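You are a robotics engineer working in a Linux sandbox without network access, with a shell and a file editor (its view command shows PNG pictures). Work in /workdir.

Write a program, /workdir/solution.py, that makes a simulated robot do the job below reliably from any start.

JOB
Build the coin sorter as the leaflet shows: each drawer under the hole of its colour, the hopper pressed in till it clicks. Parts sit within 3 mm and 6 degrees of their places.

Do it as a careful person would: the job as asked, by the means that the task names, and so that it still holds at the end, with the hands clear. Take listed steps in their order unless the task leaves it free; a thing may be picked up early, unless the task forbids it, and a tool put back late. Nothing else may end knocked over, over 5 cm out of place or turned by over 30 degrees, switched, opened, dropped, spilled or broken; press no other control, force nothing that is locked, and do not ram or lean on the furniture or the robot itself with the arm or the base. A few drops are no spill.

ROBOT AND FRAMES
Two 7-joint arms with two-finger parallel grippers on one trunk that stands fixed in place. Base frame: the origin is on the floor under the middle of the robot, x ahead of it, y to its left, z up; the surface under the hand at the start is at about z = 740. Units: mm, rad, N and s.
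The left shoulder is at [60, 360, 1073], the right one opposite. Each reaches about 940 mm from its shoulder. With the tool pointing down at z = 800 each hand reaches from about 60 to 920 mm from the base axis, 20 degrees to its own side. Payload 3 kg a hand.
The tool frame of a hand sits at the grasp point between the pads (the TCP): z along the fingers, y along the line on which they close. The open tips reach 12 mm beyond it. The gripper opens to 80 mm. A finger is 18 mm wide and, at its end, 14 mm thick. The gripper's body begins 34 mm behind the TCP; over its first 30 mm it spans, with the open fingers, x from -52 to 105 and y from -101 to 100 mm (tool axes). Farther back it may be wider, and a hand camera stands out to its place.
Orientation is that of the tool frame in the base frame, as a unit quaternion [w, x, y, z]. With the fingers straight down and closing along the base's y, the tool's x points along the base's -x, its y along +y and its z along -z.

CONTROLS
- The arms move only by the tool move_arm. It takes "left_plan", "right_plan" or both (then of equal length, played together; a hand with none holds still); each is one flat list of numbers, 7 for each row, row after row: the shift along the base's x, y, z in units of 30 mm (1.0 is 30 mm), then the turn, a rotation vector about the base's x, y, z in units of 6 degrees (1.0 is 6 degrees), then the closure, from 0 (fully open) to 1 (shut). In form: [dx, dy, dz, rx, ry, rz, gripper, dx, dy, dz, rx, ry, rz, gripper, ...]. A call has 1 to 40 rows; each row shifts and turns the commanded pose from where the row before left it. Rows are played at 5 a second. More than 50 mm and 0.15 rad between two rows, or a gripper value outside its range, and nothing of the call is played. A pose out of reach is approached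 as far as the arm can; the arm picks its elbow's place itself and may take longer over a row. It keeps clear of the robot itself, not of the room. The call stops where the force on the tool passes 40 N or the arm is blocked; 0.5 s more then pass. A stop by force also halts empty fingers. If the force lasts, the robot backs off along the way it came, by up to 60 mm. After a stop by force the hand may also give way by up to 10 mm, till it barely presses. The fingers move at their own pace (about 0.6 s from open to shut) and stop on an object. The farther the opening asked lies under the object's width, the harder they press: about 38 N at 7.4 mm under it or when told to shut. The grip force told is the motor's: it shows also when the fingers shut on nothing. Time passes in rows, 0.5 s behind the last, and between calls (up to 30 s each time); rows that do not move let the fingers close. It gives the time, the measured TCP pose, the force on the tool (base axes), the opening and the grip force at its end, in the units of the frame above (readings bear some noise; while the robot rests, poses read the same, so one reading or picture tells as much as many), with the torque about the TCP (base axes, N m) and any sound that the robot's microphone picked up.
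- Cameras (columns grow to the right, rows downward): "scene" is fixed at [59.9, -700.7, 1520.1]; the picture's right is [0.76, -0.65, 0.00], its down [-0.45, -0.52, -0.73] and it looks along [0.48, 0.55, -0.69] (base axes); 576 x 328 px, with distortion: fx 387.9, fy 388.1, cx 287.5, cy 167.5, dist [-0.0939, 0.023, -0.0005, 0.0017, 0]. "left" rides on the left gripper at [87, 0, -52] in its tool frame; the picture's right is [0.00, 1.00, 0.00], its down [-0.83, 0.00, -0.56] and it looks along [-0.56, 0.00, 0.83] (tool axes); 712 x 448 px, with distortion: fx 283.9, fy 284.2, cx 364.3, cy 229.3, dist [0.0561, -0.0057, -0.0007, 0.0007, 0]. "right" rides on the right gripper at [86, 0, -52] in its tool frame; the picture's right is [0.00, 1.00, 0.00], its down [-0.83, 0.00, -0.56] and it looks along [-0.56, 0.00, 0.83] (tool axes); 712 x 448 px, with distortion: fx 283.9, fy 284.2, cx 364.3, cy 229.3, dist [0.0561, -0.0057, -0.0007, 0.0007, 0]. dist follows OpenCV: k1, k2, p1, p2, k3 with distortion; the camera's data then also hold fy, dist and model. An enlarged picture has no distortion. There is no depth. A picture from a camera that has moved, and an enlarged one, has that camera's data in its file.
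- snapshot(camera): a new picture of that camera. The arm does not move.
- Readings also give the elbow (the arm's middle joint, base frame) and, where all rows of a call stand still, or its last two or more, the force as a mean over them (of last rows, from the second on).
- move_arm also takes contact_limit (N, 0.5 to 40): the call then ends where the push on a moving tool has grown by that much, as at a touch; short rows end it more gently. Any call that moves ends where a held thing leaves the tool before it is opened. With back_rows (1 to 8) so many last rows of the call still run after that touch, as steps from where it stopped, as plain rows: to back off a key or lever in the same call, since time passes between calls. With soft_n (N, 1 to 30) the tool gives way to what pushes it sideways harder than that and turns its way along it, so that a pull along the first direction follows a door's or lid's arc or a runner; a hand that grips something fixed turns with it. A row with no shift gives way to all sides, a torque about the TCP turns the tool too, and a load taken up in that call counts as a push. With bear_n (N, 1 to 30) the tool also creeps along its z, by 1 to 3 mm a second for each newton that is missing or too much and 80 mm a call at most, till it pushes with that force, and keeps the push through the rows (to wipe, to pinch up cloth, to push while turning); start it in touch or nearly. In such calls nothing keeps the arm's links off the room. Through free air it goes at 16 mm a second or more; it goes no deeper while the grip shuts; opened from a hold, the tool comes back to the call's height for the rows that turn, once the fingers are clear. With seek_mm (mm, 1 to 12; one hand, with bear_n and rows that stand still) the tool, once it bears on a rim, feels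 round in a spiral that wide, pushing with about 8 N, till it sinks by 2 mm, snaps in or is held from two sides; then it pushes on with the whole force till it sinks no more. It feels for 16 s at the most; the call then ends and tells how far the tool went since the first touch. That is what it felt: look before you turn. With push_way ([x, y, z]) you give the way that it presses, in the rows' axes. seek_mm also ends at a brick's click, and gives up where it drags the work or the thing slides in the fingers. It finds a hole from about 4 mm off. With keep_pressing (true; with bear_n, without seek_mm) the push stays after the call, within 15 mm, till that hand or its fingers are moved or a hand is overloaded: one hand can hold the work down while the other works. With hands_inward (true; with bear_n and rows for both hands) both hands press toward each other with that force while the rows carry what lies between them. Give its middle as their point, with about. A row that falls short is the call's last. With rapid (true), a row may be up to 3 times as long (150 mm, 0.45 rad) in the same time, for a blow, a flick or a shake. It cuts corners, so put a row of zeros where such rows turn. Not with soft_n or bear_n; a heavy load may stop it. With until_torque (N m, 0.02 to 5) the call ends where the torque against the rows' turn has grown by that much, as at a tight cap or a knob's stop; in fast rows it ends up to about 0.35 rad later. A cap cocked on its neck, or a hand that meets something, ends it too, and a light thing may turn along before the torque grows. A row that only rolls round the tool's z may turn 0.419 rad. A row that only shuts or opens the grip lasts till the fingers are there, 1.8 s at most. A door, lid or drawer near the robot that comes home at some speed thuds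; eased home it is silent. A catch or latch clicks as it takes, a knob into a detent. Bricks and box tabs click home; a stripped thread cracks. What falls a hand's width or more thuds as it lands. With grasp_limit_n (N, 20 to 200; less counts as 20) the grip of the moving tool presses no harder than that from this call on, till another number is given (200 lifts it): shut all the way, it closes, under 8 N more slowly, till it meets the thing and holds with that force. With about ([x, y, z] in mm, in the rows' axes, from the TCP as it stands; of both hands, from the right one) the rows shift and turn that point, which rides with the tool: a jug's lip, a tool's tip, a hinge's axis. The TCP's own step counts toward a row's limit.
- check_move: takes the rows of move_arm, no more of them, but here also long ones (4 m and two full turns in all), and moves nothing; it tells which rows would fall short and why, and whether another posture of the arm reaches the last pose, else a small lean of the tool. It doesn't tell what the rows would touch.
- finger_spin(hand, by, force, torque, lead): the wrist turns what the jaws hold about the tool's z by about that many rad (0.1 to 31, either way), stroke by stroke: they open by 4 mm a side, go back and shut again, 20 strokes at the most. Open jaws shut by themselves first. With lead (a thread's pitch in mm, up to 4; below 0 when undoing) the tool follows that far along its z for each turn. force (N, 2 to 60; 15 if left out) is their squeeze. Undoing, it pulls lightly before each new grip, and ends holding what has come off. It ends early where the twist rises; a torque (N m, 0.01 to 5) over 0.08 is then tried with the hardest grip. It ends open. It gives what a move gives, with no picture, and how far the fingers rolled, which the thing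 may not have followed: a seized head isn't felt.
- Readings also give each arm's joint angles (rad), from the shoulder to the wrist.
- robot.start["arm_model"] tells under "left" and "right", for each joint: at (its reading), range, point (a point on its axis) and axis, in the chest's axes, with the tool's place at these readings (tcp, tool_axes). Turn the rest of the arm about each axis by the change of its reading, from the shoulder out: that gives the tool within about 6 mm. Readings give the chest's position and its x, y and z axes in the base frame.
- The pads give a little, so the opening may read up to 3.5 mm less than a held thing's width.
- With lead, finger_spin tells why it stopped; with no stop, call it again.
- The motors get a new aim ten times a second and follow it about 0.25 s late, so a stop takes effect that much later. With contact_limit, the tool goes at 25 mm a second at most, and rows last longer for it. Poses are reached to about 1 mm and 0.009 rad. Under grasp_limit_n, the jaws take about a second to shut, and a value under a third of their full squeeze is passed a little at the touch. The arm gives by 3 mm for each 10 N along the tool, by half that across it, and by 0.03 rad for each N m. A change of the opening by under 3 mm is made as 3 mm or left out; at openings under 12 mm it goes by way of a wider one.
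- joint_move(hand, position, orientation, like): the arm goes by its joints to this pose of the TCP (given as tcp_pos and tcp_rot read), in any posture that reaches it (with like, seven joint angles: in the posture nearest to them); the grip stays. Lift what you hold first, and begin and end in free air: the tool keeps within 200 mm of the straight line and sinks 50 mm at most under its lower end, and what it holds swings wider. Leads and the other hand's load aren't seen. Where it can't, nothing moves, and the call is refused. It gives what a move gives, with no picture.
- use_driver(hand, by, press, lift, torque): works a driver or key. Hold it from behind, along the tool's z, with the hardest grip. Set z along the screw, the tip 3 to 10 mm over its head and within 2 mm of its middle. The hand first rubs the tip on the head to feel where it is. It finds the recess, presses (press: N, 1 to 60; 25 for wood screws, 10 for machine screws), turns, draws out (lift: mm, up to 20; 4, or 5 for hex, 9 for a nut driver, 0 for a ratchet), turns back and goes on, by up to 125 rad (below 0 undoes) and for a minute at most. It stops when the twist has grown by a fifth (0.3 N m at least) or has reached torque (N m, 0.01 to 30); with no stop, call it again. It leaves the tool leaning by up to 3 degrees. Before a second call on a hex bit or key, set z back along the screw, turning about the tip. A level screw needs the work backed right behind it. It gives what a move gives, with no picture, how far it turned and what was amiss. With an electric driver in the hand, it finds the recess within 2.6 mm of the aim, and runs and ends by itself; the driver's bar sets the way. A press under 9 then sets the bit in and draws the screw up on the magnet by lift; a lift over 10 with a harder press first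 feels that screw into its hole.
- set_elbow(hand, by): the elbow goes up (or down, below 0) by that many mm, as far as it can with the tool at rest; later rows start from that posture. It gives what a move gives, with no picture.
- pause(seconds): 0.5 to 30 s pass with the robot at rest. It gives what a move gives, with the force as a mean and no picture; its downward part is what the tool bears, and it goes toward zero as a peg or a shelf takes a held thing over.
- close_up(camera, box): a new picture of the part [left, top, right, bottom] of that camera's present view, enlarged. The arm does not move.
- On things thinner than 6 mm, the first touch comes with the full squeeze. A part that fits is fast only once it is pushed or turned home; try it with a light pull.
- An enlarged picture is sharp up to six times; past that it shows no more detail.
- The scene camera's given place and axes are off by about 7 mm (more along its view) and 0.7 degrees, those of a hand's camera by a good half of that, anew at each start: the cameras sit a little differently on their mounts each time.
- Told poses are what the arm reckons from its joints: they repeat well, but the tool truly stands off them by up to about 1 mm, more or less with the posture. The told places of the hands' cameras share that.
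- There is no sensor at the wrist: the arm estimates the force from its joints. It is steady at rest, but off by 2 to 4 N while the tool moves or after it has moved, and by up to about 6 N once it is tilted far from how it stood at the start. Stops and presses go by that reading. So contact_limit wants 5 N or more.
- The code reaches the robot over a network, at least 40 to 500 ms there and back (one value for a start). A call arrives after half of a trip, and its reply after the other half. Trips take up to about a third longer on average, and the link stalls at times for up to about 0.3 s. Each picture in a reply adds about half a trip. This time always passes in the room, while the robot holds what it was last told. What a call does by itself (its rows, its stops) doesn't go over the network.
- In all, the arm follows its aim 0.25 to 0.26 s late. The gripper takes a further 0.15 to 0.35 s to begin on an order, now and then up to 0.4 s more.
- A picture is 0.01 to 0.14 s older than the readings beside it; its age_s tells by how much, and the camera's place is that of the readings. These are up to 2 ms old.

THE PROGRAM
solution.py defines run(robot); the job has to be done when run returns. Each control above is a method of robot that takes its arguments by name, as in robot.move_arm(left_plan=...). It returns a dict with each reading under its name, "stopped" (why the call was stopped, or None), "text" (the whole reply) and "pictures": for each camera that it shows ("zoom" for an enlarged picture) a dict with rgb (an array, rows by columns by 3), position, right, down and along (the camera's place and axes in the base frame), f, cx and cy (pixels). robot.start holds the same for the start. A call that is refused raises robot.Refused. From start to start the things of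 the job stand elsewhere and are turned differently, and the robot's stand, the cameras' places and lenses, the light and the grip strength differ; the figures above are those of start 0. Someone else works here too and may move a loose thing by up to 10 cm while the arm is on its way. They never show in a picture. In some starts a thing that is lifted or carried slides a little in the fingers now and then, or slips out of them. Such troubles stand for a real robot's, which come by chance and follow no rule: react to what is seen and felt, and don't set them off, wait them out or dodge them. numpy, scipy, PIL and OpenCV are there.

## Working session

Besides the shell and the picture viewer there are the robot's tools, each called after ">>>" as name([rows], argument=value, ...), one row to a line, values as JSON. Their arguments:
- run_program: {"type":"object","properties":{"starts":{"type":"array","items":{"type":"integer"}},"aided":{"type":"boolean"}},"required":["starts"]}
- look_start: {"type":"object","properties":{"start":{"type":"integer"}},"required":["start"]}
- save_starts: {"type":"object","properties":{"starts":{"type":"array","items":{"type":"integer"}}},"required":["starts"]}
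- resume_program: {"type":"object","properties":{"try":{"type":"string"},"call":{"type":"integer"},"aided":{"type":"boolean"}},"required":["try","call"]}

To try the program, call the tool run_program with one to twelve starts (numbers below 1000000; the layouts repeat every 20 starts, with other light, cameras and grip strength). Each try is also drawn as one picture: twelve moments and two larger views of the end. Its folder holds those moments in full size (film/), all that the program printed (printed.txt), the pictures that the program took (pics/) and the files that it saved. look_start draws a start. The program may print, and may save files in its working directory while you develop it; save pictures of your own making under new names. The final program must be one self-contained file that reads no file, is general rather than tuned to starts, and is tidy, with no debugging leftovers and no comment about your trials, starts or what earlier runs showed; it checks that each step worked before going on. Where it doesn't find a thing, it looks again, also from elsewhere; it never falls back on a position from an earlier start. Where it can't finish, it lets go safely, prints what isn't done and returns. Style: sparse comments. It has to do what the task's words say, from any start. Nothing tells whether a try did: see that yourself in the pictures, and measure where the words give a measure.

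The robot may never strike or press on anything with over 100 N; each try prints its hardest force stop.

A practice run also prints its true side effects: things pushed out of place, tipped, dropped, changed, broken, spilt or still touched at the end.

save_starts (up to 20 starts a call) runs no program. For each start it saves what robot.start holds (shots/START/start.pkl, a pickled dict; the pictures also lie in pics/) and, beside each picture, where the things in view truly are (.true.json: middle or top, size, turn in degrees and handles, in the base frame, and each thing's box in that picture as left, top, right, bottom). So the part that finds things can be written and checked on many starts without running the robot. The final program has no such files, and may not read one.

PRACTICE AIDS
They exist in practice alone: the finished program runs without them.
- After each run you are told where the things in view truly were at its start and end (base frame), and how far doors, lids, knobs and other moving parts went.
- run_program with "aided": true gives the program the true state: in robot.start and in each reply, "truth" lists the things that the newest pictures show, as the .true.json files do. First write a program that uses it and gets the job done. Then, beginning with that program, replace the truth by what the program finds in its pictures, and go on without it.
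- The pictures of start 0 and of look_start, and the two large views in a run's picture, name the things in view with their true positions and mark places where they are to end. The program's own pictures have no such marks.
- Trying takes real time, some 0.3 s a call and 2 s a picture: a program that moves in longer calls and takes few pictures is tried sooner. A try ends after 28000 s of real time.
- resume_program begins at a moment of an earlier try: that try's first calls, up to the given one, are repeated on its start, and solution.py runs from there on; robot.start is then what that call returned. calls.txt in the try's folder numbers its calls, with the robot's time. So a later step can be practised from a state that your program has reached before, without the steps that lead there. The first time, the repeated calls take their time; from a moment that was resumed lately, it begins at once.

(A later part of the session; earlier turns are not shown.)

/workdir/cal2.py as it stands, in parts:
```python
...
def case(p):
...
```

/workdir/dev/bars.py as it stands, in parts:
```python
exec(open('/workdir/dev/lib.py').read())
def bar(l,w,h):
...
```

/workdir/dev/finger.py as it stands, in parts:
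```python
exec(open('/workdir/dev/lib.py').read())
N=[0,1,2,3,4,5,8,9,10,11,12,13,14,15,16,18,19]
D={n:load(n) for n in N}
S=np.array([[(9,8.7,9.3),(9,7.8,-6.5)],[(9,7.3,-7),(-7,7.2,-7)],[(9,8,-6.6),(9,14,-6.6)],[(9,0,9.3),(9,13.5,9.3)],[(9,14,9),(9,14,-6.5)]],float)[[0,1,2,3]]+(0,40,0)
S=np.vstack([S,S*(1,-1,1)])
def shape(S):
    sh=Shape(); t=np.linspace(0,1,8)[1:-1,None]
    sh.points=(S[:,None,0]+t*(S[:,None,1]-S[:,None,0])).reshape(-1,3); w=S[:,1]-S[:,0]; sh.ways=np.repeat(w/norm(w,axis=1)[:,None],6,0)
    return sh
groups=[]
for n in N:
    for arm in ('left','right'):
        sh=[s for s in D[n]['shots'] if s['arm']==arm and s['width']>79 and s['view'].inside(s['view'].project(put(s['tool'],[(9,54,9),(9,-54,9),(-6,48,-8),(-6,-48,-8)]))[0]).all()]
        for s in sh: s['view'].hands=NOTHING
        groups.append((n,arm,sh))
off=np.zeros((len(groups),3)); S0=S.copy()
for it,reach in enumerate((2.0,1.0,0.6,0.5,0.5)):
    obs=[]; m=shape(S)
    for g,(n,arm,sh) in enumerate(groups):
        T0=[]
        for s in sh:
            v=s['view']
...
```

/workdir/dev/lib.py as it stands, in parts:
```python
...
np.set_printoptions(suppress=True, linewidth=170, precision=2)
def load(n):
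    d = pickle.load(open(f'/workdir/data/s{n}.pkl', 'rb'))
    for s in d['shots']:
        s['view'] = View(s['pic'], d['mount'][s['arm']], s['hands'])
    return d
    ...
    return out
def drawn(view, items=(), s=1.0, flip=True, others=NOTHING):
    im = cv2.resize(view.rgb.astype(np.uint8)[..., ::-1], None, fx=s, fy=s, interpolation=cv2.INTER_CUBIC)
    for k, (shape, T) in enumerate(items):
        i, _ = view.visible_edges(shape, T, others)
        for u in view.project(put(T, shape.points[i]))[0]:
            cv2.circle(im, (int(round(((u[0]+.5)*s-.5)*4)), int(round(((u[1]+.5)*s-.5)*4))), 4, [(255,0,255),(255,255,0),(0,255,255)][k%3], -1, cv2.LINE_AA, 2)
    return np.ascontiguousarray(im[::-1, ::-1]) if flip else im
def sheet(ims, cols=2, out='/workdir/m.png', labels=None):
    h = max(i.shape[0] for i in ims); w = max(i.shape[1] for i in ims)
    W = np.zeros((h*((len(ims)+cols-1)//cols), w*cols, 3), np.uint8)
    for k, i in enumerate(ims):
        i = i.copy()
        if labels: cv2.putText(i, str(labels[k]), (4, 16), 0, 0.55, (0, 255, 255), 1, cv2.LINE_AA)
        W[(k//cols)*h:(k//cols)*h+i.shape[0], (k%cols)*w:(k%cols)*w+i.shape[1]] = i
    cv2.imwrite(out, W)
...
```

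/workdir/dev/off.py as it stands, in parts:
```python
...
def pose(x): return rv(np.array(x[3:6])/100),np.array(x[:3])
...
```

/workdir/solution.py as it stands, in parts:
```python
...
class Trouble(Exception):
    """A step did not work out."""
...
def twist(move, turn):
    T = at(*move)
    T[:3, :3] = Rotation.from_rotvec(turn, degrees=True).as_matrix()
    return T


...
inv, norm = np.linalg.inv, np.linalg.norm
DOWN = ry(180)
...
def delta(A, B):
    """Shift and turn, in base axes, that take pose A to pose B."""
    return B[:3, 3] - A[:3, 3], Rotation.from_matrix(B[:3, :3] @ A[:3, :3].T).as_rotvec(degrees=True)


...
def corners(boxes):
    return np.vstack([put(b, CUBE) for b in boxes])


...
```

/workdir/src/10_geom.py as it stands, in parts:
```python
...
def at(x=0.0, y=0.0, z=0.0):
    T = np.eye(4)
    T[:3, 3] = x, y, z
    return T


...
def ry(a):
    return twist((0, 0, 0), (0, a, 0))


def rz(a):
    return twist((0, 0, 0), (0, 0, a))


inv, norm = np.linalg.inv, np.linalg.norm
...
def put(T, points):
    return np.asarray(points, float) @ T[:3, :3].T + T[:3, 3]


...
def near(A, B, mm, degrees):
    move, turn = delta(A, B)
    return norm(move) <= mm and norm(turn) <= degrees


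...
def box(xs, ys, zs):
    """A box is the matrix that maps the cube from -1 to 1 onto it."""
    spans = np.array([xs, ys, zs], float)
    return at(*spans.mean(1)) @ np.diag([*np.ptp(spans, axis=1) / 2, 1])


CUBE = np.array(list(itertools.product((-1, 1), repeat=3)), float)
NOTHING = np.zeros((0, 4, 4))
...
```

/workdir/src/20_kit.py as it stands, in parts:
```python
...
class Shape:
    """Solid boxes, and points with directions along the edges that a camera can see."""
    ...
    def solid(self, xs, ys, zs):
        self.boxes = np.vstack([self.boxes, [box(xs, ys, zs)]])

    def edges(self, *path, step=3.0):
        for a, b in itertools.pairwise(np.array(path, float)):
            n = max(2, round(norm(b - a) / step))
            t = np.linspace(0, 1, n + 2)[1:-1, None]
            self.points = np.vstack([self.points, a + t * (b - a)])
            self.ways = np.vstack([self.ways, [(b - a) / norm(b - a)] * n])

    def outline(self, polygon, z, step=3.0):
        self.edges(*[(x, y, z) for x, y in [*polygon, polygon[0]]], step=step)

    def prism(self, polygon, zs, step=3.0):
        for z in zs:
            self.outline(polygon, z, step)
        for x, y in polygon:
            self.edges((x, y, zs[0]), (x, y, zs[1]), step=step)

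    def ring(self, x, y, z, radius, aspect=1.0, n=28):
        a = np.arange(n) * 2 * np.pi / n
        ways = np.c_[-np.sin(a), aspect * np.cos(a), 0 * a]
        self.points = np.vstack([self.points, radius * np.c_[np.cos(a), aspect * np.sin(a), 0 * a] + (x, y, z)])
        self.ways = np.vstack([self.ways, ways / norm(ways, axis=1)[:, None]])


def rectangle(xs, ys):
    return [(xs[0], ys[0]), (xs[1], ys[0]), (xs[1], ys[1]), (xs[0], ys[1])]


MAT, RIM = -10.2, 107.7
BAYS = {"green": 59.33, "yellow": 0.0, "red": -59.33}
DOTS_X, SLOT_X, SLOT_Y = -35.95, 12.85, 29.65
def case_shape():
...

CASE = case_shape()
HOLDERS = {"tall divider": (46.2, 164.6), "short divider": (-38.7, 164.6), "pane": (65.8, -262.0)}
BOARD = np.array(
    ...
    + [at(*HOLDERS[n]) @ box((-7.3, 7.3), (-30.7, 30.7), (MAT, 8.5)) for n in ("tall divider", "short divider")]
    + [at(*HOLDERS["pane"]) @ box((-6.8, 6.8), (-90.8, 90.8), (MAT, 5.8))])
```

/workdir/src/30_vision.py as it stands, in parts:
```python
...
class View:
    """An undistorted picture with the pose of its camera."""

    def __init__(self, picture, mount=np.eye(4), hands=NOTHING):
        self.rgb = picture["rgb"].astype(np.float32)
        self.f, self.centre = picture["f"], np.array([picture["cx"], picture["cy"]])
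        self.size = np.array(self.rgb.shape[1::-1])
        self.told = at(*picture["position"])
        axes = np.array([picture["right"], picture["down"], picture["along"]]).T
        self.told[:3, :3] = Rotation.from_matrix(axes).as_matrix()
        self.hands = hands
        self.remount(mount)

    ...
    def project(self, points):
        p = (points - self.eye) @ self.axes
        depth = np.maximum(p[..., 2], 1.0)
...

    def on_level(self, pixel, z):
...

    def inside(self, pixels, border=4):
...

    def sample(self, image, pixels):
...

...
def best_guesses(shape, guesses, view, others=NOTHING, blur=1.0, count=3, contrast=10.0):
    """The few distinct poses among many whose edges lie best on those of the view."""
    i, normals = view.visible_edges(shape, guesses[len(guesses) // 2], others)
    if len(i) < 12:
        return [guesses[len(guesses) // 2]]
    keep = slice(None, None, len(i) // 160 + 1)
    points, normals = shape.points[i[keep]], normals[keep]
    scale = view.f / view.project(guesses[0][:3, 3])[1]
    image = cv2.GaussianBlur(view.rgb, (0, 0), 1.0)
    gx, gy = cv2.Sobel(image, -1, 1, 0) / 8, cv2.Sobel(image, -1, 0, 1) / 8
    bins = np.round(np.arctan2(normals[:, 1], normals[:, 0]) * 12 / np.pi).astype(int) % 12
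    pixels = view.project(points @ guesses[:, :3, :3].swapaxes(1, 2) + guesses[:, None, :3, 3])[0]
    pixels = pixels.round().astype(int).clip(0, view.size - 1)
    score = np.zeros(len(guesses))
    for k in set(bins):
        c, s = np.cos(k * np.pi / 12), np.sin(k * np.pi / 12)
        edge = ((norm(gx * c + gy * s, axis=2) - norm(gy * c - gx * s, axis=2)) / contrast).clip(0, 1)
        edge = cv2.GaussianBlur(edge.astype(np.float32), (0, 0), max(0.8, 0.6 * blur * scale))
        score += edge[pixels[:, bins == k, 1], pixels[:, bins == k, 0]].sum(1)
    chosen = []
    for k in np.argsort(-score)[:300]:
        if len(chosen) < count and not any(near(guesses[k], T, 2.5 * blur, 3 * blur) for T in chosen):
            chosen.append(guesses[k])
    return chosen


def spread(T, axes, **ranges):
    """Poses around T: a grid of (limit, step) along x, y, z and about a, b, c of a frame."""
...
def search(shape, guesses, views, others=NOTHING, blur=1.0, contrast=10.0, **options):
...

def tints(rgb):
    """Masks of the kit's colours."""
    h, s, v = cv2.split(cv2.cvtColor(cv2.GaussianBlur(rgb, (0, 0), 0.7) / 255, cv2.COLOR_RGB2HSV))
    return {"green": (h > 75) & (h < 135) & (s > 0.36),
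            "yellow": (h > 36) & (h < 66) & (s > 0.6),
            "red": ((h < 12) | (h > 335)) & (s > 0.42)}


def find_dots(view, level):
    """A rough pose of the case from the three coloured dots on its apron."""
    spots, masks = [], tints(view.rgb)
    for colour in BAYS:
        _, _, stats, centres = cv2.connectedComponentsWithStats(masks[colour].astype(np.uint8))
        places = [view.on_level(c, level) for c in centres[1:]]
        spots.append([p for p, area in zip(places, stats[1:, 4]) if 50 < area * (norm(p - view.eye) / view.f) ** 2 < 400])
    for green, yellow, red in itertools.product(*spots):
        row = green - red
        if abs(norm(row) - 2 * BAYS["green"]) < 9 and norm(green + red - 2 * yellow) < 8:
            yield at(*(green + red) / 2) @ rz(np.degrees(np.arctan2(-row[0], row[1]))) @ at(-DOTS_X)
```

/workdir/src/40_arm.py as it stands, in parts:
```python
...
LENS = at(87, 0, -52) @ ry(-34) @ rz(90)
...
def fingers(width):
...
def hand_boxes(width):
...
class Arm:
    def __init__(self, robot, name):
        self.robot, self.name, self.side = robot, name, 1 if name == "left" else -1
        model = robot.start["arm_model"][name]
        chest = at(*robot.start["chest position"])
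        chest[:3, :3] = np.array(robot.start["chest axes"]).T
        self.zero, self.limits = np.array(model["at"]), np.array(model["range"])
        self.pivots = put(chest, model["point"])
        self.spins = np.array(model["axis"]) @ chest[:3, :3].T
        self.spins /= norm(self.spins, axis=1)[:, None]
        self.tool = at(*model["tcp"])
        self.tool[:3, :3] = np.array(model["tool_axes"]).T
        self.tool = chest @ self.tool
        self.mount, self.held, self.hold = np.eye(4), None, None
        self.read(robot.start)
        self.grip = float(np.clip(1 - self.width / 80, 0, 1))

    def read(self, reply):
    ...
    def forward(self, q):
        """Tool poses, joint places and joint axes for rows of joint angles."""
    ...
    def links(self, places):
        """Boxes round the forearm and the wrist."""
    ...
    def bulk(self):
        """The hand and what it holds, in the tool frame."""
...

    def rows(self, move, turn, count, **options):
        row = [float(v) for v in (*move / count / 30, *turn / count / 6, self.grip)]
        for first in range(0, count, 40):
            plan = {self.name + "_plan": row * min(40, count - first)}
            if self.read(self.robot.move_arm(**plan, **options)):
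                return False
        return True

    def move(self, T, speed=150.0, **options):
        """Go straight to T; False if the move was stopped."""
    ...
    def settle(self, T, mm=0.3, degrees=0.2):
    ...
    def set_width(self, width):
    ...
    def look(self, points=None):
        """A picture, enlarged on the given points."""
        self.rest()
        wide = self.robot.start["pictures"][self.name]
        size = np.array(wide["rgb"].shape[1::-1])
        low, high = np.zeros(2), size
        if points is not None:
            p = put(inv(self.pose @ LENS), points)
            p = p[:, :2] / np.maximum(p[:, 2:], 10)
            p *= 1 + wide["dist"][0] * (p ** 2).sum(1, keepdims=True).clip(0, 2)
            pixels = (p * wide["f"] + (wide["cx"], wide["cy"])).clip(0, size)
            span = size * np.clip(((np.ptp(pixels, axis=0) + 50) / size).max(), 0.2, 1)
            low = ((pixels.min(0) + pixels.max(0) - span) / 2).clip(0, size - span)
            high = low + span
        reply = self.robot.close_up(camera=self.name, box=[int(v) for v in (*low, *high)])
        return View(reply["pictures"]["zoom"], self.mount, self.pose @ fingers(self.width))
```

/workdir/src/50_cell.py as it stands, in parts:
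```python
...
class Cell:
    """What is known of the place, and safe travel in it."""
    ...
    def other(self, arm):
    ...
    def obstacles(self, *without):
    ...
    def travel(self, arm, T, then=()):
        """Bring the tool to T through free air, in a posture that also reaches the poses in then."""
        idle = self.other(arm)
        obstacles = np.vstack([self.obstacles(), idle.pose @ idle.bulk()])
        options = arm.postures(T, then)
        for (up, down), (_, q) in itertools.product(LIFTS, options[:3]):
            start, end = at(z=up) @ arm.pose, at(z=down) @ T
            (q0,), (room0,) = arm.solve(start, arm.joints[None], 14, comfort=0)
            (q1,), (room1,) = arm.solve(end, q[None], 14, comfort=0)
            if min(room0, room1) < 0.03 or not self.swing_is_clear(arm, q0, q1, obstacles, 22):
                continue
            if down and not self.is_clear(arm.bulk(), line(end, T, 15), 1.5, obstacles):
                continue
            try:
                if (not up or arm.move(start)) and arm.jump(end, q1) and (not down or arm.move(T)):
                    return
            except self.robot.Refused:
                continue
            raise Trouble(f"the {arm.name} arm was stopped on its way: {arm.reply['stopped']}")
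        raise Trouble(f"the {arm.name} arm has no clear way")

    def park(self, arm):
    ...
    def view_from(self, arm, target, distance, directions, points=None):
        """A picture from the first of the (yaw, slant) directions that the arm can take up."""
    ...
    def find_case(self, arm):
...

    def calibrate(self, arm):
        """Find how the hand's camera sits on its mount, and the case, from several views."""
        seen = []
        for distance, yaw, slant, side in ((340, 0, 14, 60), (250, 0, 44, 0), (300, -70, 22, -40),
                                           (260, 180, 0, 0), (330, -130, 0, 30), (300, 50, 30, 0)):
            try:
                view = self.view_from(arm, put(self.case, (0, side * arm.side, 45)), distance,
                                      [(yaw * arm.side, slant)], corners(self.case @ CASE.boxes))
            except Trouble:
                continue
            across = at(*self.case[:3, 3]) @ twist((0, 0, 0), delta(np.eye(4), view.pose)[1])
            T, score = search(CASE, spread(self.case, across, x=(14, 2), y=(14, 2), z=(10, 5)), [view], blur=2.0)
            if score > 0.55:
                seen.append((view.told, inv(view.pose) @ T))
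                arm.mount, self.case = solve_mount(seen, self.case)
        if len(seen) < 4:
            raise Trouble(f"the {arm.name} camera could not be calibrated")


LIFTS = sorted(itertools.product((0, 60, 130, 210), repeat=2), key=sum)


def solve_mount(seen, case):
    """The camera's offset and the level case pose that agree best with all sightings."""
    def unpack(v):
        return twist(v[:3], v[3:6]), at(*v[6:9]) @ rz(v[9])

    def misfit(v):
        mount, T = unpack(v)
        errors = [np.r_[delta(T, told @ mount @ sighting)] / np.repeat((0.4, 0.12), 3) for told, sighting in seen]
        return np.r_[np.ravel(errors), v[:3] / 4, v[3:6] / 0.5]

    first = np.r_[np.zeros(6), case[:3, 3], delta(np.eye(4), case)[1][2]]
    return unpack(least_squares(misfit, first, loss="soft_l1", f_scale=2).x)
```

```bash
cd /workdir && python3 - <<'EOF'
s=open('src/20_kit.py').read()
s=s.replace('''    + [at(*HOLDERS["pane"]) @ box((-6.8, 6.8), (-90.8, 90.8), (MAT, 5.8))])
''','''    + [at(*HOLDERS["pane"]) @ box((-6.8, 6.8), (-90.8, 90.8), (MAT, 5.8))]
    + [at(-119, y) @ box((-15, 15), (-4, 4), (MAT, MAT + 11)) for y in (182, 312)]
    + [at(-44, y) @ box((-25, 25), (-4, 4), (MAT, MAT + 10)) for y in (-226, -298)])


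def grid(xs, ys, z):
    return np.array([(x, y, z) for x in xs for y in ys], float)


def circle(x, y, z, radius, n=10):
    a = np.arange(n) * 2 * np.pi / n
    return np.c_[np.cos(a), np.sin(a), 0 * a] * radius + (x, y, z)


class Part(Shape):
    """A piece of the kit.

    paint lists (points, colour, weight): where it shows a colour, or with a negative
    weight where that colour ends. seat is its place in the case frame.
    """
    paint, lying, turns = (), 0.0, range(0, 360, 6)

    def __init__(self, name, seat):
        super().__init__()
        self.name, self.seat = name, seat


class Divider(Part):
    """Origin between the tips of its ears, x along the sheet."""

    def __init__(self, name, height, side):
        self.body = height - 7
        super().__init__(name, at(SLOT_X, side * SLOT_Y, self.body))
        self.stored = at(*HOLDERS[name], MAT + 2 + height) @ rz(90)
        self.solid((-25.65, 25.65), (-2, 2), (-self.body, -9))
        self.solid((-14.7, 14.7), (-2, 2), (-height, -self.body))
        half = [(0, -9), (19.35, -9), (19.35, -3), (21.2, 0), (25.65, 0), (25.65, -self.body),
                (14.7, -self.body), (14.7, -height), (0, -height)]
        for side in (1, -1):
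            self.solid((side * 19.9, side * 25.65), (-2, 2), (-9, 0))
            for y in (2, -2):
                self.edges(*[(side * x, y, z) for x, z in half])


class Ramp(Part):
    """Origin under its middle, x from the green end to the red."""
    HOLES = {"green": (-43.5, 11.0), "yellow": (7.5, 12.5), "red": (58.5, 14.0)}

    def __init__(self):
        super().__init__("ramp", at(SLOT_X, 0, 63) @ rz(-90) @ ry(15.1))
        self.solid((-86, 86), (-18.9, 18.9), (0, 3.2))
        for side in (1, -1):
            self.solid((-86, 86), (side * 16, side * 18.9), (0, 15))
            self.outline(rectangle((-86, 86), (side * 16, side * 18.9)), 15, 5)
            self.edges((-86, side * 18.9, 15), (-86, side * 18.9, 0), (86, side * 18.9, 0), (86, side * 18.9, 15), step=5)
            self.edges((side * 86, -16, 3.2), (side * 86, 16, 3.2))
        self.paint = [(grid((-80, -70, -20, 32, 82), (-9, 0, 9), 3), "grey", 2),
                      (grid(range(-80, 81, 16), (-17.5, 17.5), 12), "grey", 1),
                      (np.r_[grid(range(-80, 81, 20), (-29, 29), 7), grid((-95, 95), (-9, 0, 9), 3)], "grey", -1)]
        for colour, (x, radius) in self.HOLES.items():
            self.ring(x, 0, 3.2, radius)
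            self.ring(x, 0, 3.2, radius + 5)
            self.paint.append((circle(x, 0, 3.2, radius + 2.2, 8), colour, 1))


class Pane(Part):
    """Origin on the middle of its top edge."""

    def __init__(self):
        super().__init__("pane", at(-16.1, 0, 32.5 + 75))
        self.stored = at(*HOLDERS["pane"], MAT + 2 + 75)
        self.solid((-1.5, 1.5), (-85.7, 85.7), (-75, 0))
        self.prism(rectangle((-1.5, 1.5), (-85.7, 85.7)), (-75, 0))


class Drawer(Part):
    """Origin under the middle of its tray, the handle toward -x."""

    def __init__(self, colour):
        super().__init__(colour + " drawer", at(11.8, BAYS[colour], 0))
        self.solid((-27, 22), (-26.65, 26.65), (0, 28))
        self.solid((22, 27), (-23.65, 23.65), (0, 28))
        self.solid((-43.7, -27), (-4, 4), (5.7, 26.3))
        self.prism([(-27, -26.65), (22, -26.65), (27, -23.65), (27, 23.65), (22, 26.65), (-27, 26.65)], (0, 28))
        self.outline(rectangle((-23.9, 23.9), (-23.55, 23.55)), 28)
        self.prism(rectangle((-43.7, -27), (-4, 4)), (5.7, 26.3), 2)
        self.paint = [(grid((-24, -8, 8, 24), (-24, -8, 8, 24), 27), colour, 3),
                      (grid((-41, -37, -33), (0,), 24), colour, 1),
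                      (grid((-41, -36), (-22, -13, 13, 22), 20), colour, -1),
                      (np.r_[grid((-20, 0, 20), (-35, 35), 20), grid((35,), (-20, 0, 20), 20)], colour, -2)]


class Lid(Part):
    """Origin under the middle of its plate."""
    HOLE, lying = (1.5, 59.8), 10.0

    def __init__(self):
        super().__init__("lid", at(11.5, 0, RIM))
        self.solid((-33.5, 33.5), (-92.7, 92.7), (0, 6))
        self.solid((-1.5, 4.5), (-21, 13), (6, 56))
        self.prism(rectangle((-33.5, 33.5), (-92.7, 92.7)), (0, 6), 4)
        self.ring(*self.HOLE, 6, 17.7, n=40)
        self.paint = [(grid((-28, 28), range(-87, 88, 29), 6), "card", 2),
                      (np.r_[circle(*self.HOLE, 6, 24), circle(1.5, -60, 6, 10, 5)], "card", 2),
                      (circle(*self.HOLE, 5, 9, 6), "card", -1.5),
                      (np.r_[grid((-41, 41), range(-87, 88, 29), 4), grid((-20, 0, 20), (-100, 100), 4)], "card", -2)]


class Hopper(Part):
    """Origin under its neck."""
    turns = (0,)

    def __init__(self):
        super().__init__("hopper", at(11.5 + Lid.HOLE[0], Lid.HOLE[1], RIM - 2))
        for turn in range(0, 180, 30):
            self.boxes = np.vstack([self.boxes, [rz(turn) @ box((-26, 26), (-7, 7), (16, 29.5))],
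                                    [rz(turn) @ box((-17, 17), (-4.5, 4.5), (0, 16))]])
        self.ring(0, 0, 30, 27, n=48)
        self.ring(0, 0, 30, 23.8, n=48)
        self.paint = [(circle(0, 0, 30, 25, 16), "orange", 2), (circle(0, 0, 25, 36, 12), "orange", -1)]


TALL, SHORT = Divider("tall divider", 87, 1), Divider("short divider", 71, -1)
RAMP, PANE, LID, HOPPER = Ramp(), Pane(), Lid(), Hopper()
DRAWERS = [Drawer(colour) for colour in BAYS]
LOOSE = [RAMP, *DRAWERS, LID, HOPPER]
''')
s=s.replace('''CASE = case_shape()
''','''def finger_marks():
    """The borders of the black pads on the open fingers, in the tool frame."""
    s = Shape()
    for a, b in (((9.05, 49.15, 10.8), (9.55, 49.1, -4.3)), ((7.9, 47.95, -6.1), (-8, 47.95, -6.1)),
                 ((9.1, 47.9, -6), (8.4, 54, -5.7)), ((6.65, 40, 11.1), (7.9, 53.5, 10.4))):
        for side in (1, -1):
            s.edges(*np.array([a, b]) * (1, side, 1), step=1.5)
    return s


CASE, FINGER_MARKS = case_shape(), finger_marks()
''')
open('src/20_kit.py','w').write(s)

s=open('src/30_vision.py').read()
s=s.replace('''    def __init__(self, picture, mount=np.eye(4), hands=NOTHING):
        self.rgb = picture["rgb"].astype(np.float32)
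''','''    def __init__(self, picture, mount=np.eye(4), hands=NOTHING, gain=1.0):
        self.rgb = (picture["rgb"] * gain).astype(np.float32)
''')
a=s.index("def tints(rgb):"); b=s.index("def find_dots")
s=s[:a]+'''def tints(rgb):
    """Masks of the kit's colours in a white-balanced picture."""
    h, s, v = cv2.split(cv2.cvtColor(cv2.GaussianBlur(rgb, (0, 0), 0.7) / 255, cv2.COLOR_RGB2HSV))
    return {"green": (h > 80) & (h < 135) & (s > 0.33),
            "yellow": (h > 39) & (h < 66) & (s > 0.54),
            "red": ((h < 12) | (h > 335)) & (s > 0.4),
            "orange": (h > 13) & (h < 36) & (s > 0.6),
            "card": (h > 26) & (h < 55) & (s > 0.22) & (s < 0.58) & (v > 0.25),
            "grey": (s < 0.13) & (v > 0.22)}


def paint_maps(view, hiders):
    """For each colour +1 where it is, -1 where it is not and 0 where the view is blocked."""
    free = np.ones(view.rgb.shape[:2], np.float32)
    for b in np.vstack([hiders, view.hands]):
        pixels, depth = view.project(put(b, CUBE))
        if depth.min() > 5:
            cv2.fillConvexPoly(free, cv2.convexHull(pixels.round().astype(np.int32)), 0)
    free[[0, -1]] = free[:, [0, -1]] = 0
    return {colour: cv2.GaussianBlur(mask * np.float32(2) - 1, (0, 0), 1.0) * free
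            for colour, mask in tints(view.rgb).items()}


def paint_score(part, poses, view, maps):
    score = 0
    for points, colour, weight in part.paint:
        pixels = view.project(points @ poses[:, :3, :3].swapaxes(1, 2) + poses[:, None, :3, 3])[0]
        pixels = pixels.round().astype(int).clip(0, view.size - 1)
        score = score + weight * maps[colour][pixels[..., 1], pixels[..., 0]].mean(1)
    return score / sum(abs(weight) for _, _, weight in part.paint)


def distinct(poses, scores, count, mm, degrees):
    chosen = []
    for k in np.argsort(-scores)[:400]:
        if len(chosen) < count and not any(near(poses[k], T, mm, degrees) for T in chosen):
            chosen.append(poses[k])
    return chosen


def detect(part, view, case, hiders):
    """The pose in which a loose part best explains the view, and how well it does."""
    maps = paint_maps(view, hiders)
    points, colour, _ = part.paint[0]
    places = put(case, grid(range(-280, 150, 5), range(-480, 481, 5), MAT + part.lying))
    pixels = view.project(places + (0, 0, points[0, 2]))[0]
    plenty = cv2.blur(maps[colour].clip(0), (round(50 * view.f / norm(view.eye - view.on_level(view.centre, places[0, 2]))),) * 2)
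    places = places[view.inside(pixels) & (view.sample(plenty, pixels[None])[0] > 0.2)]
    if not len(places):
        return None, 0.0
    poses = np.repeat([rz(turn) for turn in part.turns], len(places), 0)
    poses[:, :3, 3] = np.tile(places, (len(part.turns), 1))
    results = []
    for T in distinct(poses, paint_score(part, poses, view, maps), 4, 15, 30):
        around = spread(T, T, x=(6, 1.5), y=(6, 1.5), c=(6, 2))
        T = around[paint_score(part, around, view, maps).argmax()]
        if paint_score(part, T[None], view, maps)[0] > 0.3:
            T, score = search(part, spread(T, T @ at(z=10), x=(3, 1.5), y=(4.5, 1.5), z=(8, 4), a=(16, 8), b=(10, 5)),
                              [view], hiders, 1.5, slack=(10, 10, 5, 6, 6, 6))
            results.append((T, (score + paint_score(part, T[None], view, maps)[0]) / 2))
    return max(results, key=lambda result: result[1], default=(None, 0.0))


'''+s[b:]
s=s.replace('''    chosen = []
    for k in np.argsort(-score)[:300]:
        if len(chosen) < count and not any(near(guesses[k], T, 2.5 * blur, 3 * blur) for T in chosen):
            chosen.append(guesses[k])
    return chosen
''','''    return distinct(guesses, score, count, 2.5 * blur, 3 * blur)
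''')
open('src/30_vision.py','w').write(s)

s=open('dev/lib.py').read()
a=s.index("def load(n)"); b=s.index("def drawn")
s=s[:a]+'''N=[0,1,2,3,4,5,8,9,10,11,12,13,14,15,16,18,19]
def load(n):
    d = pickle.load(open(f'/workdir/data/s{n}.pkl', 'rb'))
    gain={}
    for s in d['shots']:
        if s['tag']=='survey' and s['arm'] not in gain:
            v=View(s['pic'], d['mount'][s['arm']])
            gain[s['arm']]=np.array((170,170,160))/np.median(v.sample(v.rgb,v.project(put(s['tool'],grid((9,),(52,-52),0).repeat(4,0)+np.tile([[0,0,-2],[0,0,0],[0,0,2],[0,0,5]],(2,1))))[0][None])[0],0)
    for s in d['shots']:
        s['view'] = View(s['pic'], d['mount'][s['arm']], s['hands'], gain[s['arm']])
    return d
TN={'ramp':'coin ramp','lid':'sorter lid','hopper':'coin hopper','pane':'front pane',**{c+' drawer':c+' coin drawer' for c in BAYS}}
MID={'ramp':(0,0,7.5),'lid':(0,0,25),'hopper':(0,0,15),**{c+' drawer':(-8.35,0,14) for c in BAYS}}
def truth(n):
    import json
    T={}
    for f in glob.glob(f'/workdir/shots/{n}/pics/*.true.json'):
        for t in json.load(open(f))['things']: T[t['name']]=t
    return T
'''+s[b:].replace("view.rgb.astype","view.rgb.clip(0,255).astype")
open('dev/lib.py','w').write(s)
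EOF
cat > dev/det.py <<'EOF'
exec(open('/workdir/dev/lib.py').read())
for n in ([int(a) for a in sys.argv[1:]] or N):
    d=load(n); t=truth(n); C=d['case']
    V=[s['view'] for s in d['shots'] if s['tag']=='survey' and s['pic']['f']<300]
    hid=np.vstack([C@CASE.boxes]+[C@p.stored@p.boxes for p in (TALL,SHORT)])
    t0=time.time(); found=[]
    for p in LOOSE:
        R=[detect(p,v,C,hid) for v in V]; k=int(np.argmax([r[1] for r in R])); T,sc=R[k]
        tr=t[TN[p.name]]
        if T is None: print(n,p.name,'NONE'); continue
        found.append((p,T))
        e=put(T,MID[p.name])-tr['centre']; yaw=np.degrees(np.arctan2(T[1,0],T[0,0]))-(0 if p is RAMP else 90)
        ey=(yaw-tr['yaw']+180)%360-180 if p is not HOPPER else 0; tilt=np.degrees(np.arccos(T[2,2]))
        wrong=[round(float(r[1]),2) for r in R if r[0] is not None and not near(r[0],T,15,25 if p is not HOPPER else 200)]
        if len(sys.argv)>1 or norm(e[:2])>3 or abs(e[2])>4 or abs(ey)>3 or sc<0.7 or abs(tilt-tr['tilt'])>4 or max(wrong+[0])>0.5:
            print(n,p.name,'err',e,round(ey,1),'tilt',round(tilt,1),tr['tilt'],'score',round(sc,2),'wrong',wrong)
    print(n,'t',round(time.time()-t0,1))
    if len(sys.argv)>1: sheet([drawn(v,found,s=1.5) for v in V],1)
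EOF
python3 dev/det.py
```

```text
0 red drawer err [ 0.88 -0.84  1.56] 0.1 tilt 2.0 0 score 1.0 wrong [0.63]
0 t 14.8
1 red drawer err [-0.68  2.57  1.76] -0.2 tilt 6.3 0 score 0.98 wrong []
1 lid err [-0.7   1.51 -1.05] 0.1 tilt 0.5 0 score 0.97 wrong [0.56]
1 hopper err [-0.48  1.16 -0.68] 0 tilt 0.2 0 score 0.58 wrong []
1 t 13.6
2 red drawer err [-0.69 -0.46  1.57] 0.1 tilt 5.6 0 score 0.98 wrong [0.61]
2 lid err [-0.35  1.21 -0.66] 0.1 tilt 0.5 0 score 0.99 wrong [0.54]
2 t 12.7
3 green drawer err [ 0.16 -0.22 -0.51] -0.5 tilt 9.4 10 score 0.94 wrong [0.53]
3 lid err [  1.66   3.24 -16.49] -0.0 tilt 12.4 0 score 0.89 wrong [0.81, 0.56]
3 hopper err [-2.01 -1.79 -0.64] 0 tilt 13.8 0 score 0.99 wrong []
3 t 13.5
4 lid err [-1.2   0.8   0.89] 0.3 tilt 0.3 0 score 0.88 wrong [0.53]
4 hopper err [ 0.17 -1.19  0.4 ] 0 tilt 8.9 0 score 0.94 wrong []
4 t 13.6
5 yellow drawer err [-0.46  4.41 -4.81] -0.4 tilt 13.0 0 score 0.97 wrong []
5 red drawer err [-1.59 -0.07  2.93] -0.1 tilt 7.4 0 score 1.0 wrong []
5 lid err [-0.49  0.45  0.15] -0.1 tilt 0.4 0 score 0.97 wrong [0.52]
5 t 13.3
8 green drawer err [ 1.38 -2.65 -3.18] 0.1 tilt 9.0 0 score 0.96 wrong []
8 red drawer err [-0.29  0.28  4.02] 0.1 tilt 7.8 0 score 0.98 wrong []
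8 lid err [ 0.18  0.21 -0.05] -0.1 tilt 0.6 0 score 0.97 wrong [0.57]
8 t 13.5
9 red drawer err [ 0.37 -0.41  2.98] -0.3 tilt 9.1 0 score 1.0 wrong []
9 lid err [  1.01  -4.72 -14.41] -0.6 tilt 10.9 0 score 0.79 wrong [0.76, 0.52]
9 t 13.6
10 red drawer err [-0.14 -2.05  0.06] -0.1 tilt 6.9 0 score 1.0 wrong []
10 lid err [ 0.36  0.11 -0.53] 0.1 tilt 0.4 0 score 0.93 wrong [0.58]
10 t 13.1
11 t 15.2
12 green drawer err [ 1.74 -0.71 -1.03] 0.8 tilt 6.0 0 score 0.98 wrong [0.54]
12 lid err [ 0.18 -0.17 -0.45] -0.2 tilt 0.5 0 score 0.95 wrong [0.6]
12 t 16.2
13 lid err [ 0.78 -0.4  -0.23] 0.4 tilt 0.8 0 score 0.94 wrong [0.51]
13 t 14.2
14 red drawer err [0.04 0.45 1.6 ] -0.3 tilt 1.8 0 score 0.99 wrong [0.56]
14 lid err [-0.04  0.01  0.99] 0.1 tilt 5.2 5 score 1.0 wrong [0.52]
14 t 14.7
15 red drawer err [-0.48  0.48  2.54] 0.1 tilt 2.6 0 score 1.0 wrong [0.7]
15 lid err [-0.31  0.29 -0.6 ] 0.1 tilt 0.6 0 score 0.98 wrong [0.54]
15 t 14.6
16 lid err [-1.    1.06  0.18] -0.0 tilt 0.3 0 score 1.0 wrong [0.57]
16 t 14.8
18 yellow drawer err [0.68 0.16 0.97] -0.6 tilt 2.5 0 score 0.96 wrong [0.53]
18 lid err [-0.52 -3.02 -9.27] -0.7 tilt 6.4 0 score 0.96 wrong [0.55]
18 t 14.7
19 red drawer err [ 0.97 -0.09  1.18] -0.3 tilt 0.9 0 score 1.0 wrong [0.58]
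19 lid err [ 0.11 -0.26  0.21] -0.1 tilt 0.4 0 score 0.95 wrong [0.58]
19 t 14.4
```

```bash
cd /workdir && ls runs/005_start2/*.pkl runs/00[467]*/*.pkl | xargs -n1 basename | tr '\n' ' '; python3 - <<'EOF'
exec(open('dev/lib.py').read())
ims=[]
for f in sorted(glob.glob('runs/005_start2/hop_*.pkl'))[:3]+sorted(glob.glob('runs/005_start2/ramp_*.pkl'))[:3]:
    ims.append(pickle.load(open(f,'rb'))['rgb'][::-1,::-1,::-1])
sheet([ims[i] for i in (0,3,1,4,2,5)],2)
EOF
```

```text
g_45.pkl g_front.pkl g_front_z.pkl g_front_zc.pkl g_side.pkl g_side_z.pkl case_l0.pkl case_l1.pkl case_l2.pkl case_l3.pkl case_l4.pkl case_l5.pkl case_l6.pkl case_l7.pkl case_l8.pkl case_l9.pkl case_r0.pkl case_r1.pkl case_r10.pkl case_r2.pkl case_r3.pkl case_r4.pkl case_r5.pkl case_r6.pkl case_r7.pkl case_r8.pkl case_r9.pkl casez_r0.pkl casez_r1.pkl div_l0.pkl div_l1.pkl div_l2.pkl div_l3.pkl drawer_r0.pkl drawer_r1.pkl drawer_r2.pkl drawer_r3.pkl groove_r0.pkl groove_r1.pkl groove_r2.pkl grooveb_r0.pkl guide_r0.pkl guide_r1.pkl hop_r0.pkl hop_r1.pkl hop_r2.pkl lid_r0.pkl lid_r1.pkl lid_r2.pkl lid_r3.pkl pane_r0.pkl pane_r1.pkl pane_r2.pkl pane_r3.pkl ramp_l0.pkl ramp_l1.pkl ramp_l2.pkl ramp_l3.pkl tr_l0.pkl tr_l1.pkl tr_l2.pkl tr_l3.pkl tr_l4.pkl tr_r0.pkl tr_r1.pkl tr_r2.pkl tr_r3.pkl tr_r4.pkl tr_r5.pkl tr_r6.pkl wide_l0.pkl wide_l1.pkl wide_l2.pkl wide_l3.pkl wide_l4.pkl wide_l5.pkl wide_r0.pkl wide_r1.pkl wide_r2.pkl wide_r3.pkl wide_r4.pkl wide_r5.pkl wide_r6.pkl 
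```

View /workdir/m.png

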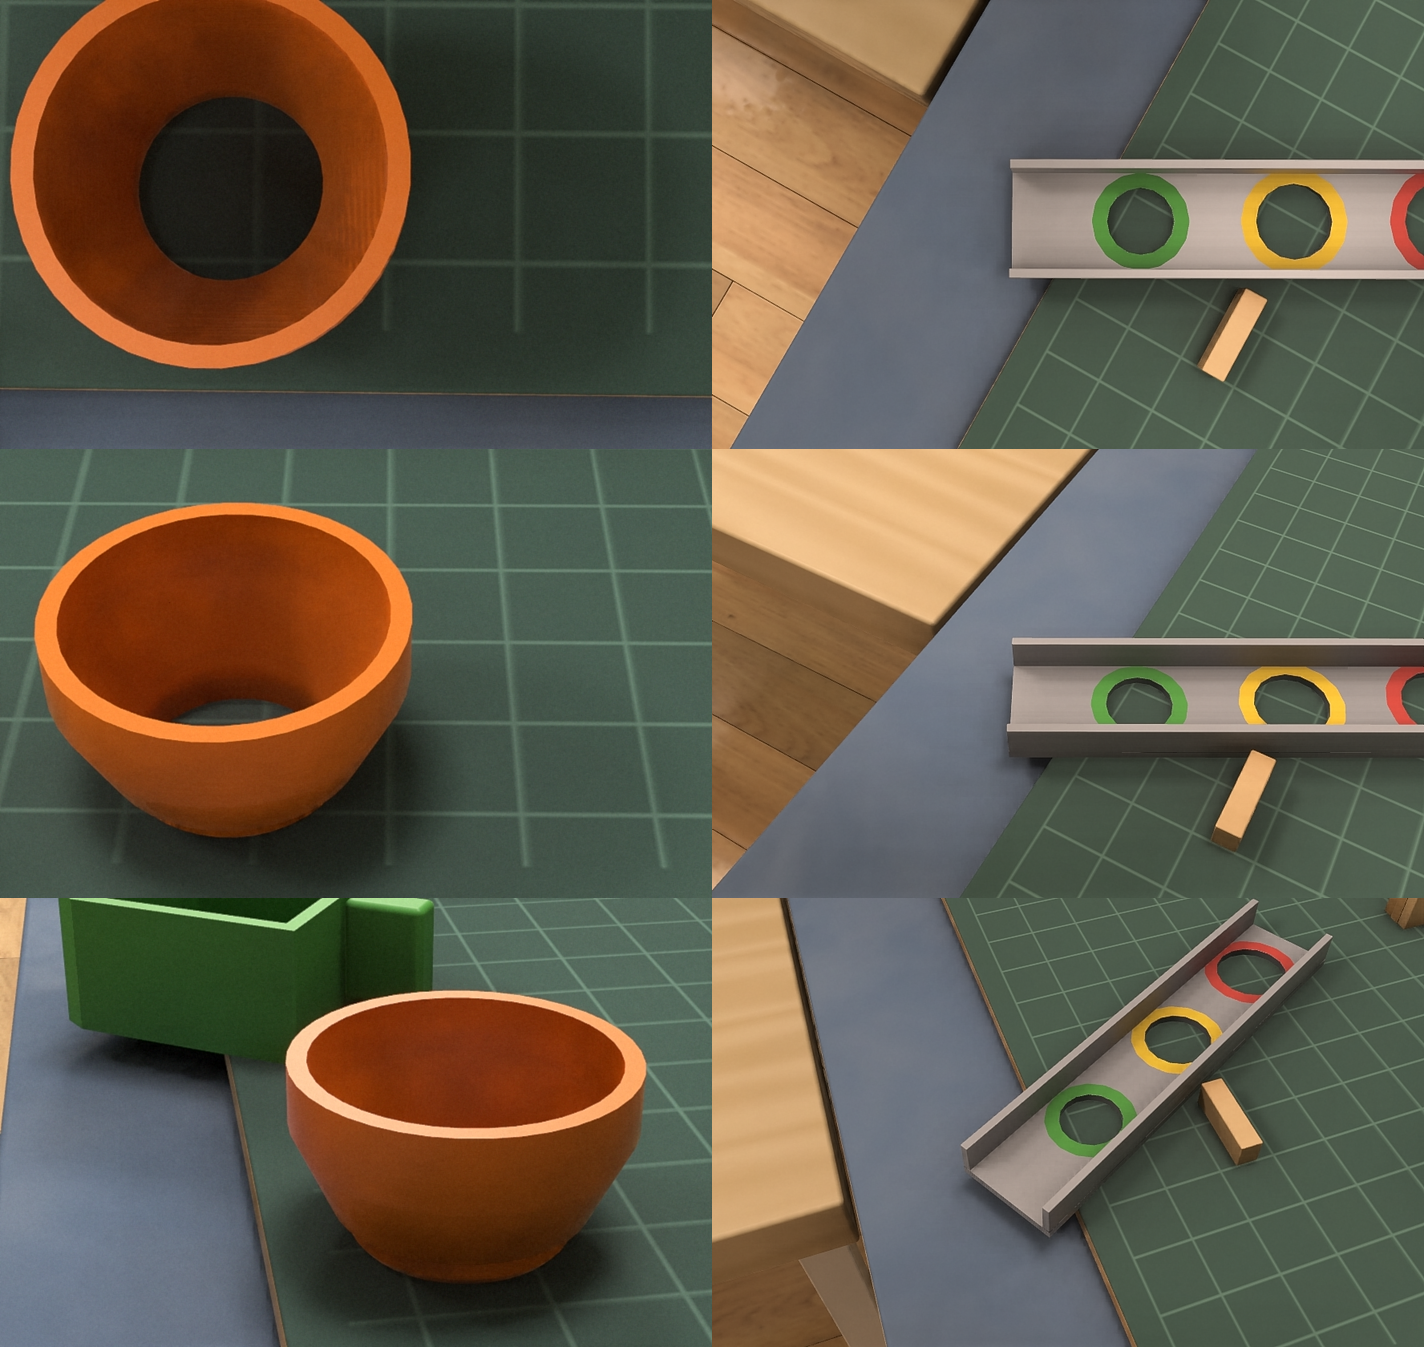

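```bash
cd /workdir && python3 - <<'EOF'
s=open('src/40_arm.py').read()
s=s.replace('''        self.mount, self.held, self.hold = np.eye(4), None, None
''','''        self.mount, self.gain = np.eye(4), 1.0
        self.held = self.hold = None
''')
s=s.replace('''    def rows(self, move''','''    def body(self):
        """The hand and the forearm where they are now."""
        return np.vstack([self.pose @ hand_boxes(self.width), self.links(self.forward(self.joints[None])[1][0])])

    def rows(self, move''')
s=s.replace('''p = put(inv(self.pose @ LENS), points)''','''p = put(inv(self.pose @ LENS @ self.mount), points)''')
s=s.replace('''self.mount, self.pose @ fingers(self.width))''','''self.mount, self.pose @ fingers(self.width), self.gain)

    def sight_fingers(self):
        """Where the camera sees the open fingers; their white also sets its colour balance."""
        self.set_width(80)
        view = self.look(corners([self.pose @ box((-12, 14), (-64, 64), (-14, 18))]))
        view.hands = NOTHING
        guesses = spread(self.pose, at(*self.pose[:3, 3]) @ inv(at(*view.eye)) @ view.pose, x=(12, 1), y=(12, 1), z=(21, 3))
        T, score = search(FINGER_MARKS, guesses, [view], contrast=30, slack=(9, 9, 9, 0.4, 0.4, 0.4))
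        if score < 0.4:
            return None
        white = view.project(put(T, [(9, y, z) for y in (51.7, -51.7) for z in range(-3, 9)]))[0]
        self.gain = self.gain * np.array((170, 170, 160)) / np.median(view.sample(view.rgb, white[None])[0], 0)
        middle = FINGER_MARKS.points.mean(0)
        return put(inv(view.pose) @ T, middle), put(inv(view.told) @ self.pose, middle)''')
open('src/40_arm.py','w').write(s)

s=open('src/50_cell.py').read()
s=s.replace('''obstacles = np.vstack([self.obstacles(), idle.pose @ idle.bulk()])''','''obstacles = np.vstack([self.obstacles(), idle.body(), idle.pose @ idle.bulk()])''')
a=s.index("    def calibrate(self, arm):")
s=s[:a]+'''    def calibrate(self, arm):
        """Find how the hand's camera sits on its mount, and the case, from several views."""
        self.park(self.other(arm))
        marks = arm.sight_fingers()
        if marks is not None:
            arm.mount = at(*marks[1] - marks[0])
        if self.case is None:
            self.find_case(arm)
        seen = []
        for distance, yaw, slant in ((330, 0, 16), (260, 0, 46), (300, -70, 26), (260, 180, 0), (300, 50, 30),
                                     (330, -40, 40), (300, -25, 28), (380, -10, 35)):
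            try:
                view = self.view_from(arm, put(self.case, (0, 0, 45)), distance, [(yaw * arm.side, slant)],
                                      corners(self.case @ CASE.boxes))
            except Trouble:
                continue
            across = at(*self.case[:3, 3] - view.eye) @ view.pose
            T, score = search(CASE, spread(self.case, across, x=(12, 2), y=(12, 2), z=(10, 5)), [view], blur=2.0)
            if score > 0.55:
                seen.append((view.told, inv(view.pose) @ T))
                arm.mount, self.case = solve_mount(seen, marks, self.case)
            if len(seen) == 4:
                return
        if len(seen) < 2:
            raise Trouble(f"the {arm.name} camera could not be calibrated")


LIFTS = sorted(itertools.product((0, 60, 130, 210), repeat=2), key=sum)


def solve_mount(seen, marks, case):
    """The camera's offset and the level case pose that agree best with all sightings."""
    def unpack(v):
        return twist(v[:3], v[3:6]), at(*v[6:9]) @ rz(v[9])

    def misfit(v):
        mount, T = unpack(v)
        errors = [np.r_[delta(T, told @ mount @ sighting)] / np.repeat((0.6, 0.12), 3) for told, sighting in seen]
        if marks is not None:
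            errors.append((put(mount, marks[0]) - marks[1]) / 0.15)
        return np.concatenate([*errors, v[:3] / 5, v[3:6] / 0.5])

    first = np.r_[np.zeros(6), case[:3, 3], delta(np.eye(4), case)[1][2]]
    return unpack(least_squares(misfit, first, loss="soft_l1", f_scale=2).x)


'''
open('src/50_cell.py','w').write(s)
EOF
cat > dev/wrap.py <<'EOF'

# ---- development only
import pickle, time, traceback
np.set_printoptions(suppress=True, linewidth=170, precision=2)
LOG = dict(views=[], fits=[])
def six(T): return np.r_[delta(np.eye(4), T)]
_look, _fit = Arm.look, fit
def _dev_look(self, points=None):
    v = _look(self, points); v.number = len(LOG['views'])
    LOG['views'].append(dict(arm=self.name, tool=self.pose, width=self.width, gain=self.gain, mount=self.mount, hands=v.hands, told=v.told, f=v.f, centre=v.centre, time=self.reply['time']))
    return v
Arm.look = _dev_look
def fit(shape, T, views, others=NOTHING, *a, **k):
    out = _fit(shape, T, views, others, *a, **k)
    LOG['fits'].append(dict(name=getattr(shape, 'name', 'case' if shape is CASE else 'marks'), start=T, T=out[0], score=out[1], views=[(v.number, v.pose) for v in views], others=others, a=a, k=k))
    return out
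def save_log():
    pickle.dump(LOG, open('log.pkl', 'wb'))
def true_things(arm):
    return {t['name']: t for t in (arm.reply.get('truth') or [])}
EOF
cat > dev/t1.py <<'EOF'
def run(robot):
    c = Cell(robot)
    try:
        for arm in (c.right, c.left):
            c.calibrate(arm)
            print(arm.name, six(arm.mount), six(c.case), arm.gain, arm.reply['time'])
        for p in (TALL, SHORT, PANE): c.poses[p] = c.case @ p.stored
        L, R = c.left, c.right
        G = at(-19, 0, -17) @ ry(-62) @ rz(180) @ DOWN
        T = c.poses[TALL] @ rz(180)
        grasp = T @ G; pre = grasp @ at(z=-40)
        L.set_width(24)
        c.travel(L, pre, [grasp, at(z=80) @ grasp])
        v = L.look(corners(T @ TALL.boxes))
        T2, sc = fit(TALL, T, [v], c.obstacles(TALL), slack=(1, 3, 1, 1, 1, 1), axes=T)
        print('divider', six(inv(T) @ T2), sc)
        grasp = T2 @ G
        L.settle(grasp @ at(z=-40)); print(L.move(grasp, 25, contact_limit=8)); L.settle(grasp)
        v = L.look(corners(T @ TALL.boxes))
        T3, sc = fit(TALL, T2, [v], c.obstacles(TALL), slack=(1, 3, 1, 1, 1, 1), axes=T)
        print('divider', six(inv(T) @ T3), sc, six(inv(grasp) @ L.pose))
        L.set_width(0); print(L.reply['text'])
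        L.held, L.hold = TALL, inv(L.pose) @ T3; del c.poses[TALL]
        L.move(at(z=25) @ L.pose, 30); L.move(at(z=60) @ L.pose, 100); print(L.width, L.force)
        L.look(corners(L.pose @ L.hold @ TALL.boxes))
        hover = c.case @ at(z=125) @ TALL.seat @ inv(L.hold)
        c.travel(L, hover, [at(z=-125) @ hover])
        L.look(corners(L.pose @ L.hold @ TALL.boxes))
        B = corners(L.pose @ L.hold @ TALL.boxes)
        for yaw, slant, d in ((90, 70, 280), (60, 80, 260), (100, 50, 300)):
            try:
                c.view_from(R, B.mean(0), d, [(yaw, slant)], B)
                R.look(np.r_[B, corners(c.case @ CASE.boxes)])
            except Trouble as e: print(yaw, e)
        L.move(at(z=-60) @ L.pose, 60)
        B = corners(L.pose @ L.hold @ TALL.boxes)
        L.look(); R.look(np.r_[B, corners(c.case @ CASE.boxes)])
        LOG['state'] = dict(case=c.case, hold=L.hold)
    finally:
        save_log()
EOF
cat >> dev/lib.py <<'EOF'
def load_run(path):
    from PIL import Image
    log = pickle.load(open(path + '/log.pkl', 'rb'))
    files = sorted(glob.glob(path + '/pics/*_zoom.png'), key=lambda f: int(f.split('/')[-1].split('_')[0]))[-len(log['views']):]
    V = []
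    for f, d in zip(files, log['views']):
        pic = dict(rgb=np.array(Image.open(f).convert('RGB')), f=d['f'], cx=d['centre'][0], cy=d['centre'][1], position=d['told'][:3, 3], right=d['told'][:3, 0], down=d['told'][:3, 1], along=d['told'][:3, 2])
        v = View(pic, d['mount'], d['hands'], d['gain']); v.tool, v.arm, v.time = d['tool'], d['arm'], d['time']; V.append(v)
    return log, V
SHAPES = {p.name: p for p in (TALL, SHORT, PANE, *LOOSE)}; SHAPES.update(case=CASE, marks=FINGER_MARKS)
EOF
cat > mk <<'EOF'
#!/bin/bash
cd /workdir; cat src/*.py dev/wrap.py "$@" > solution.py; python3 -c "import runpy; runpy.run_path('solution.py')"
EOF
chmod +x mk; ./mk dev/t1.py
```

```text
(no output)
```

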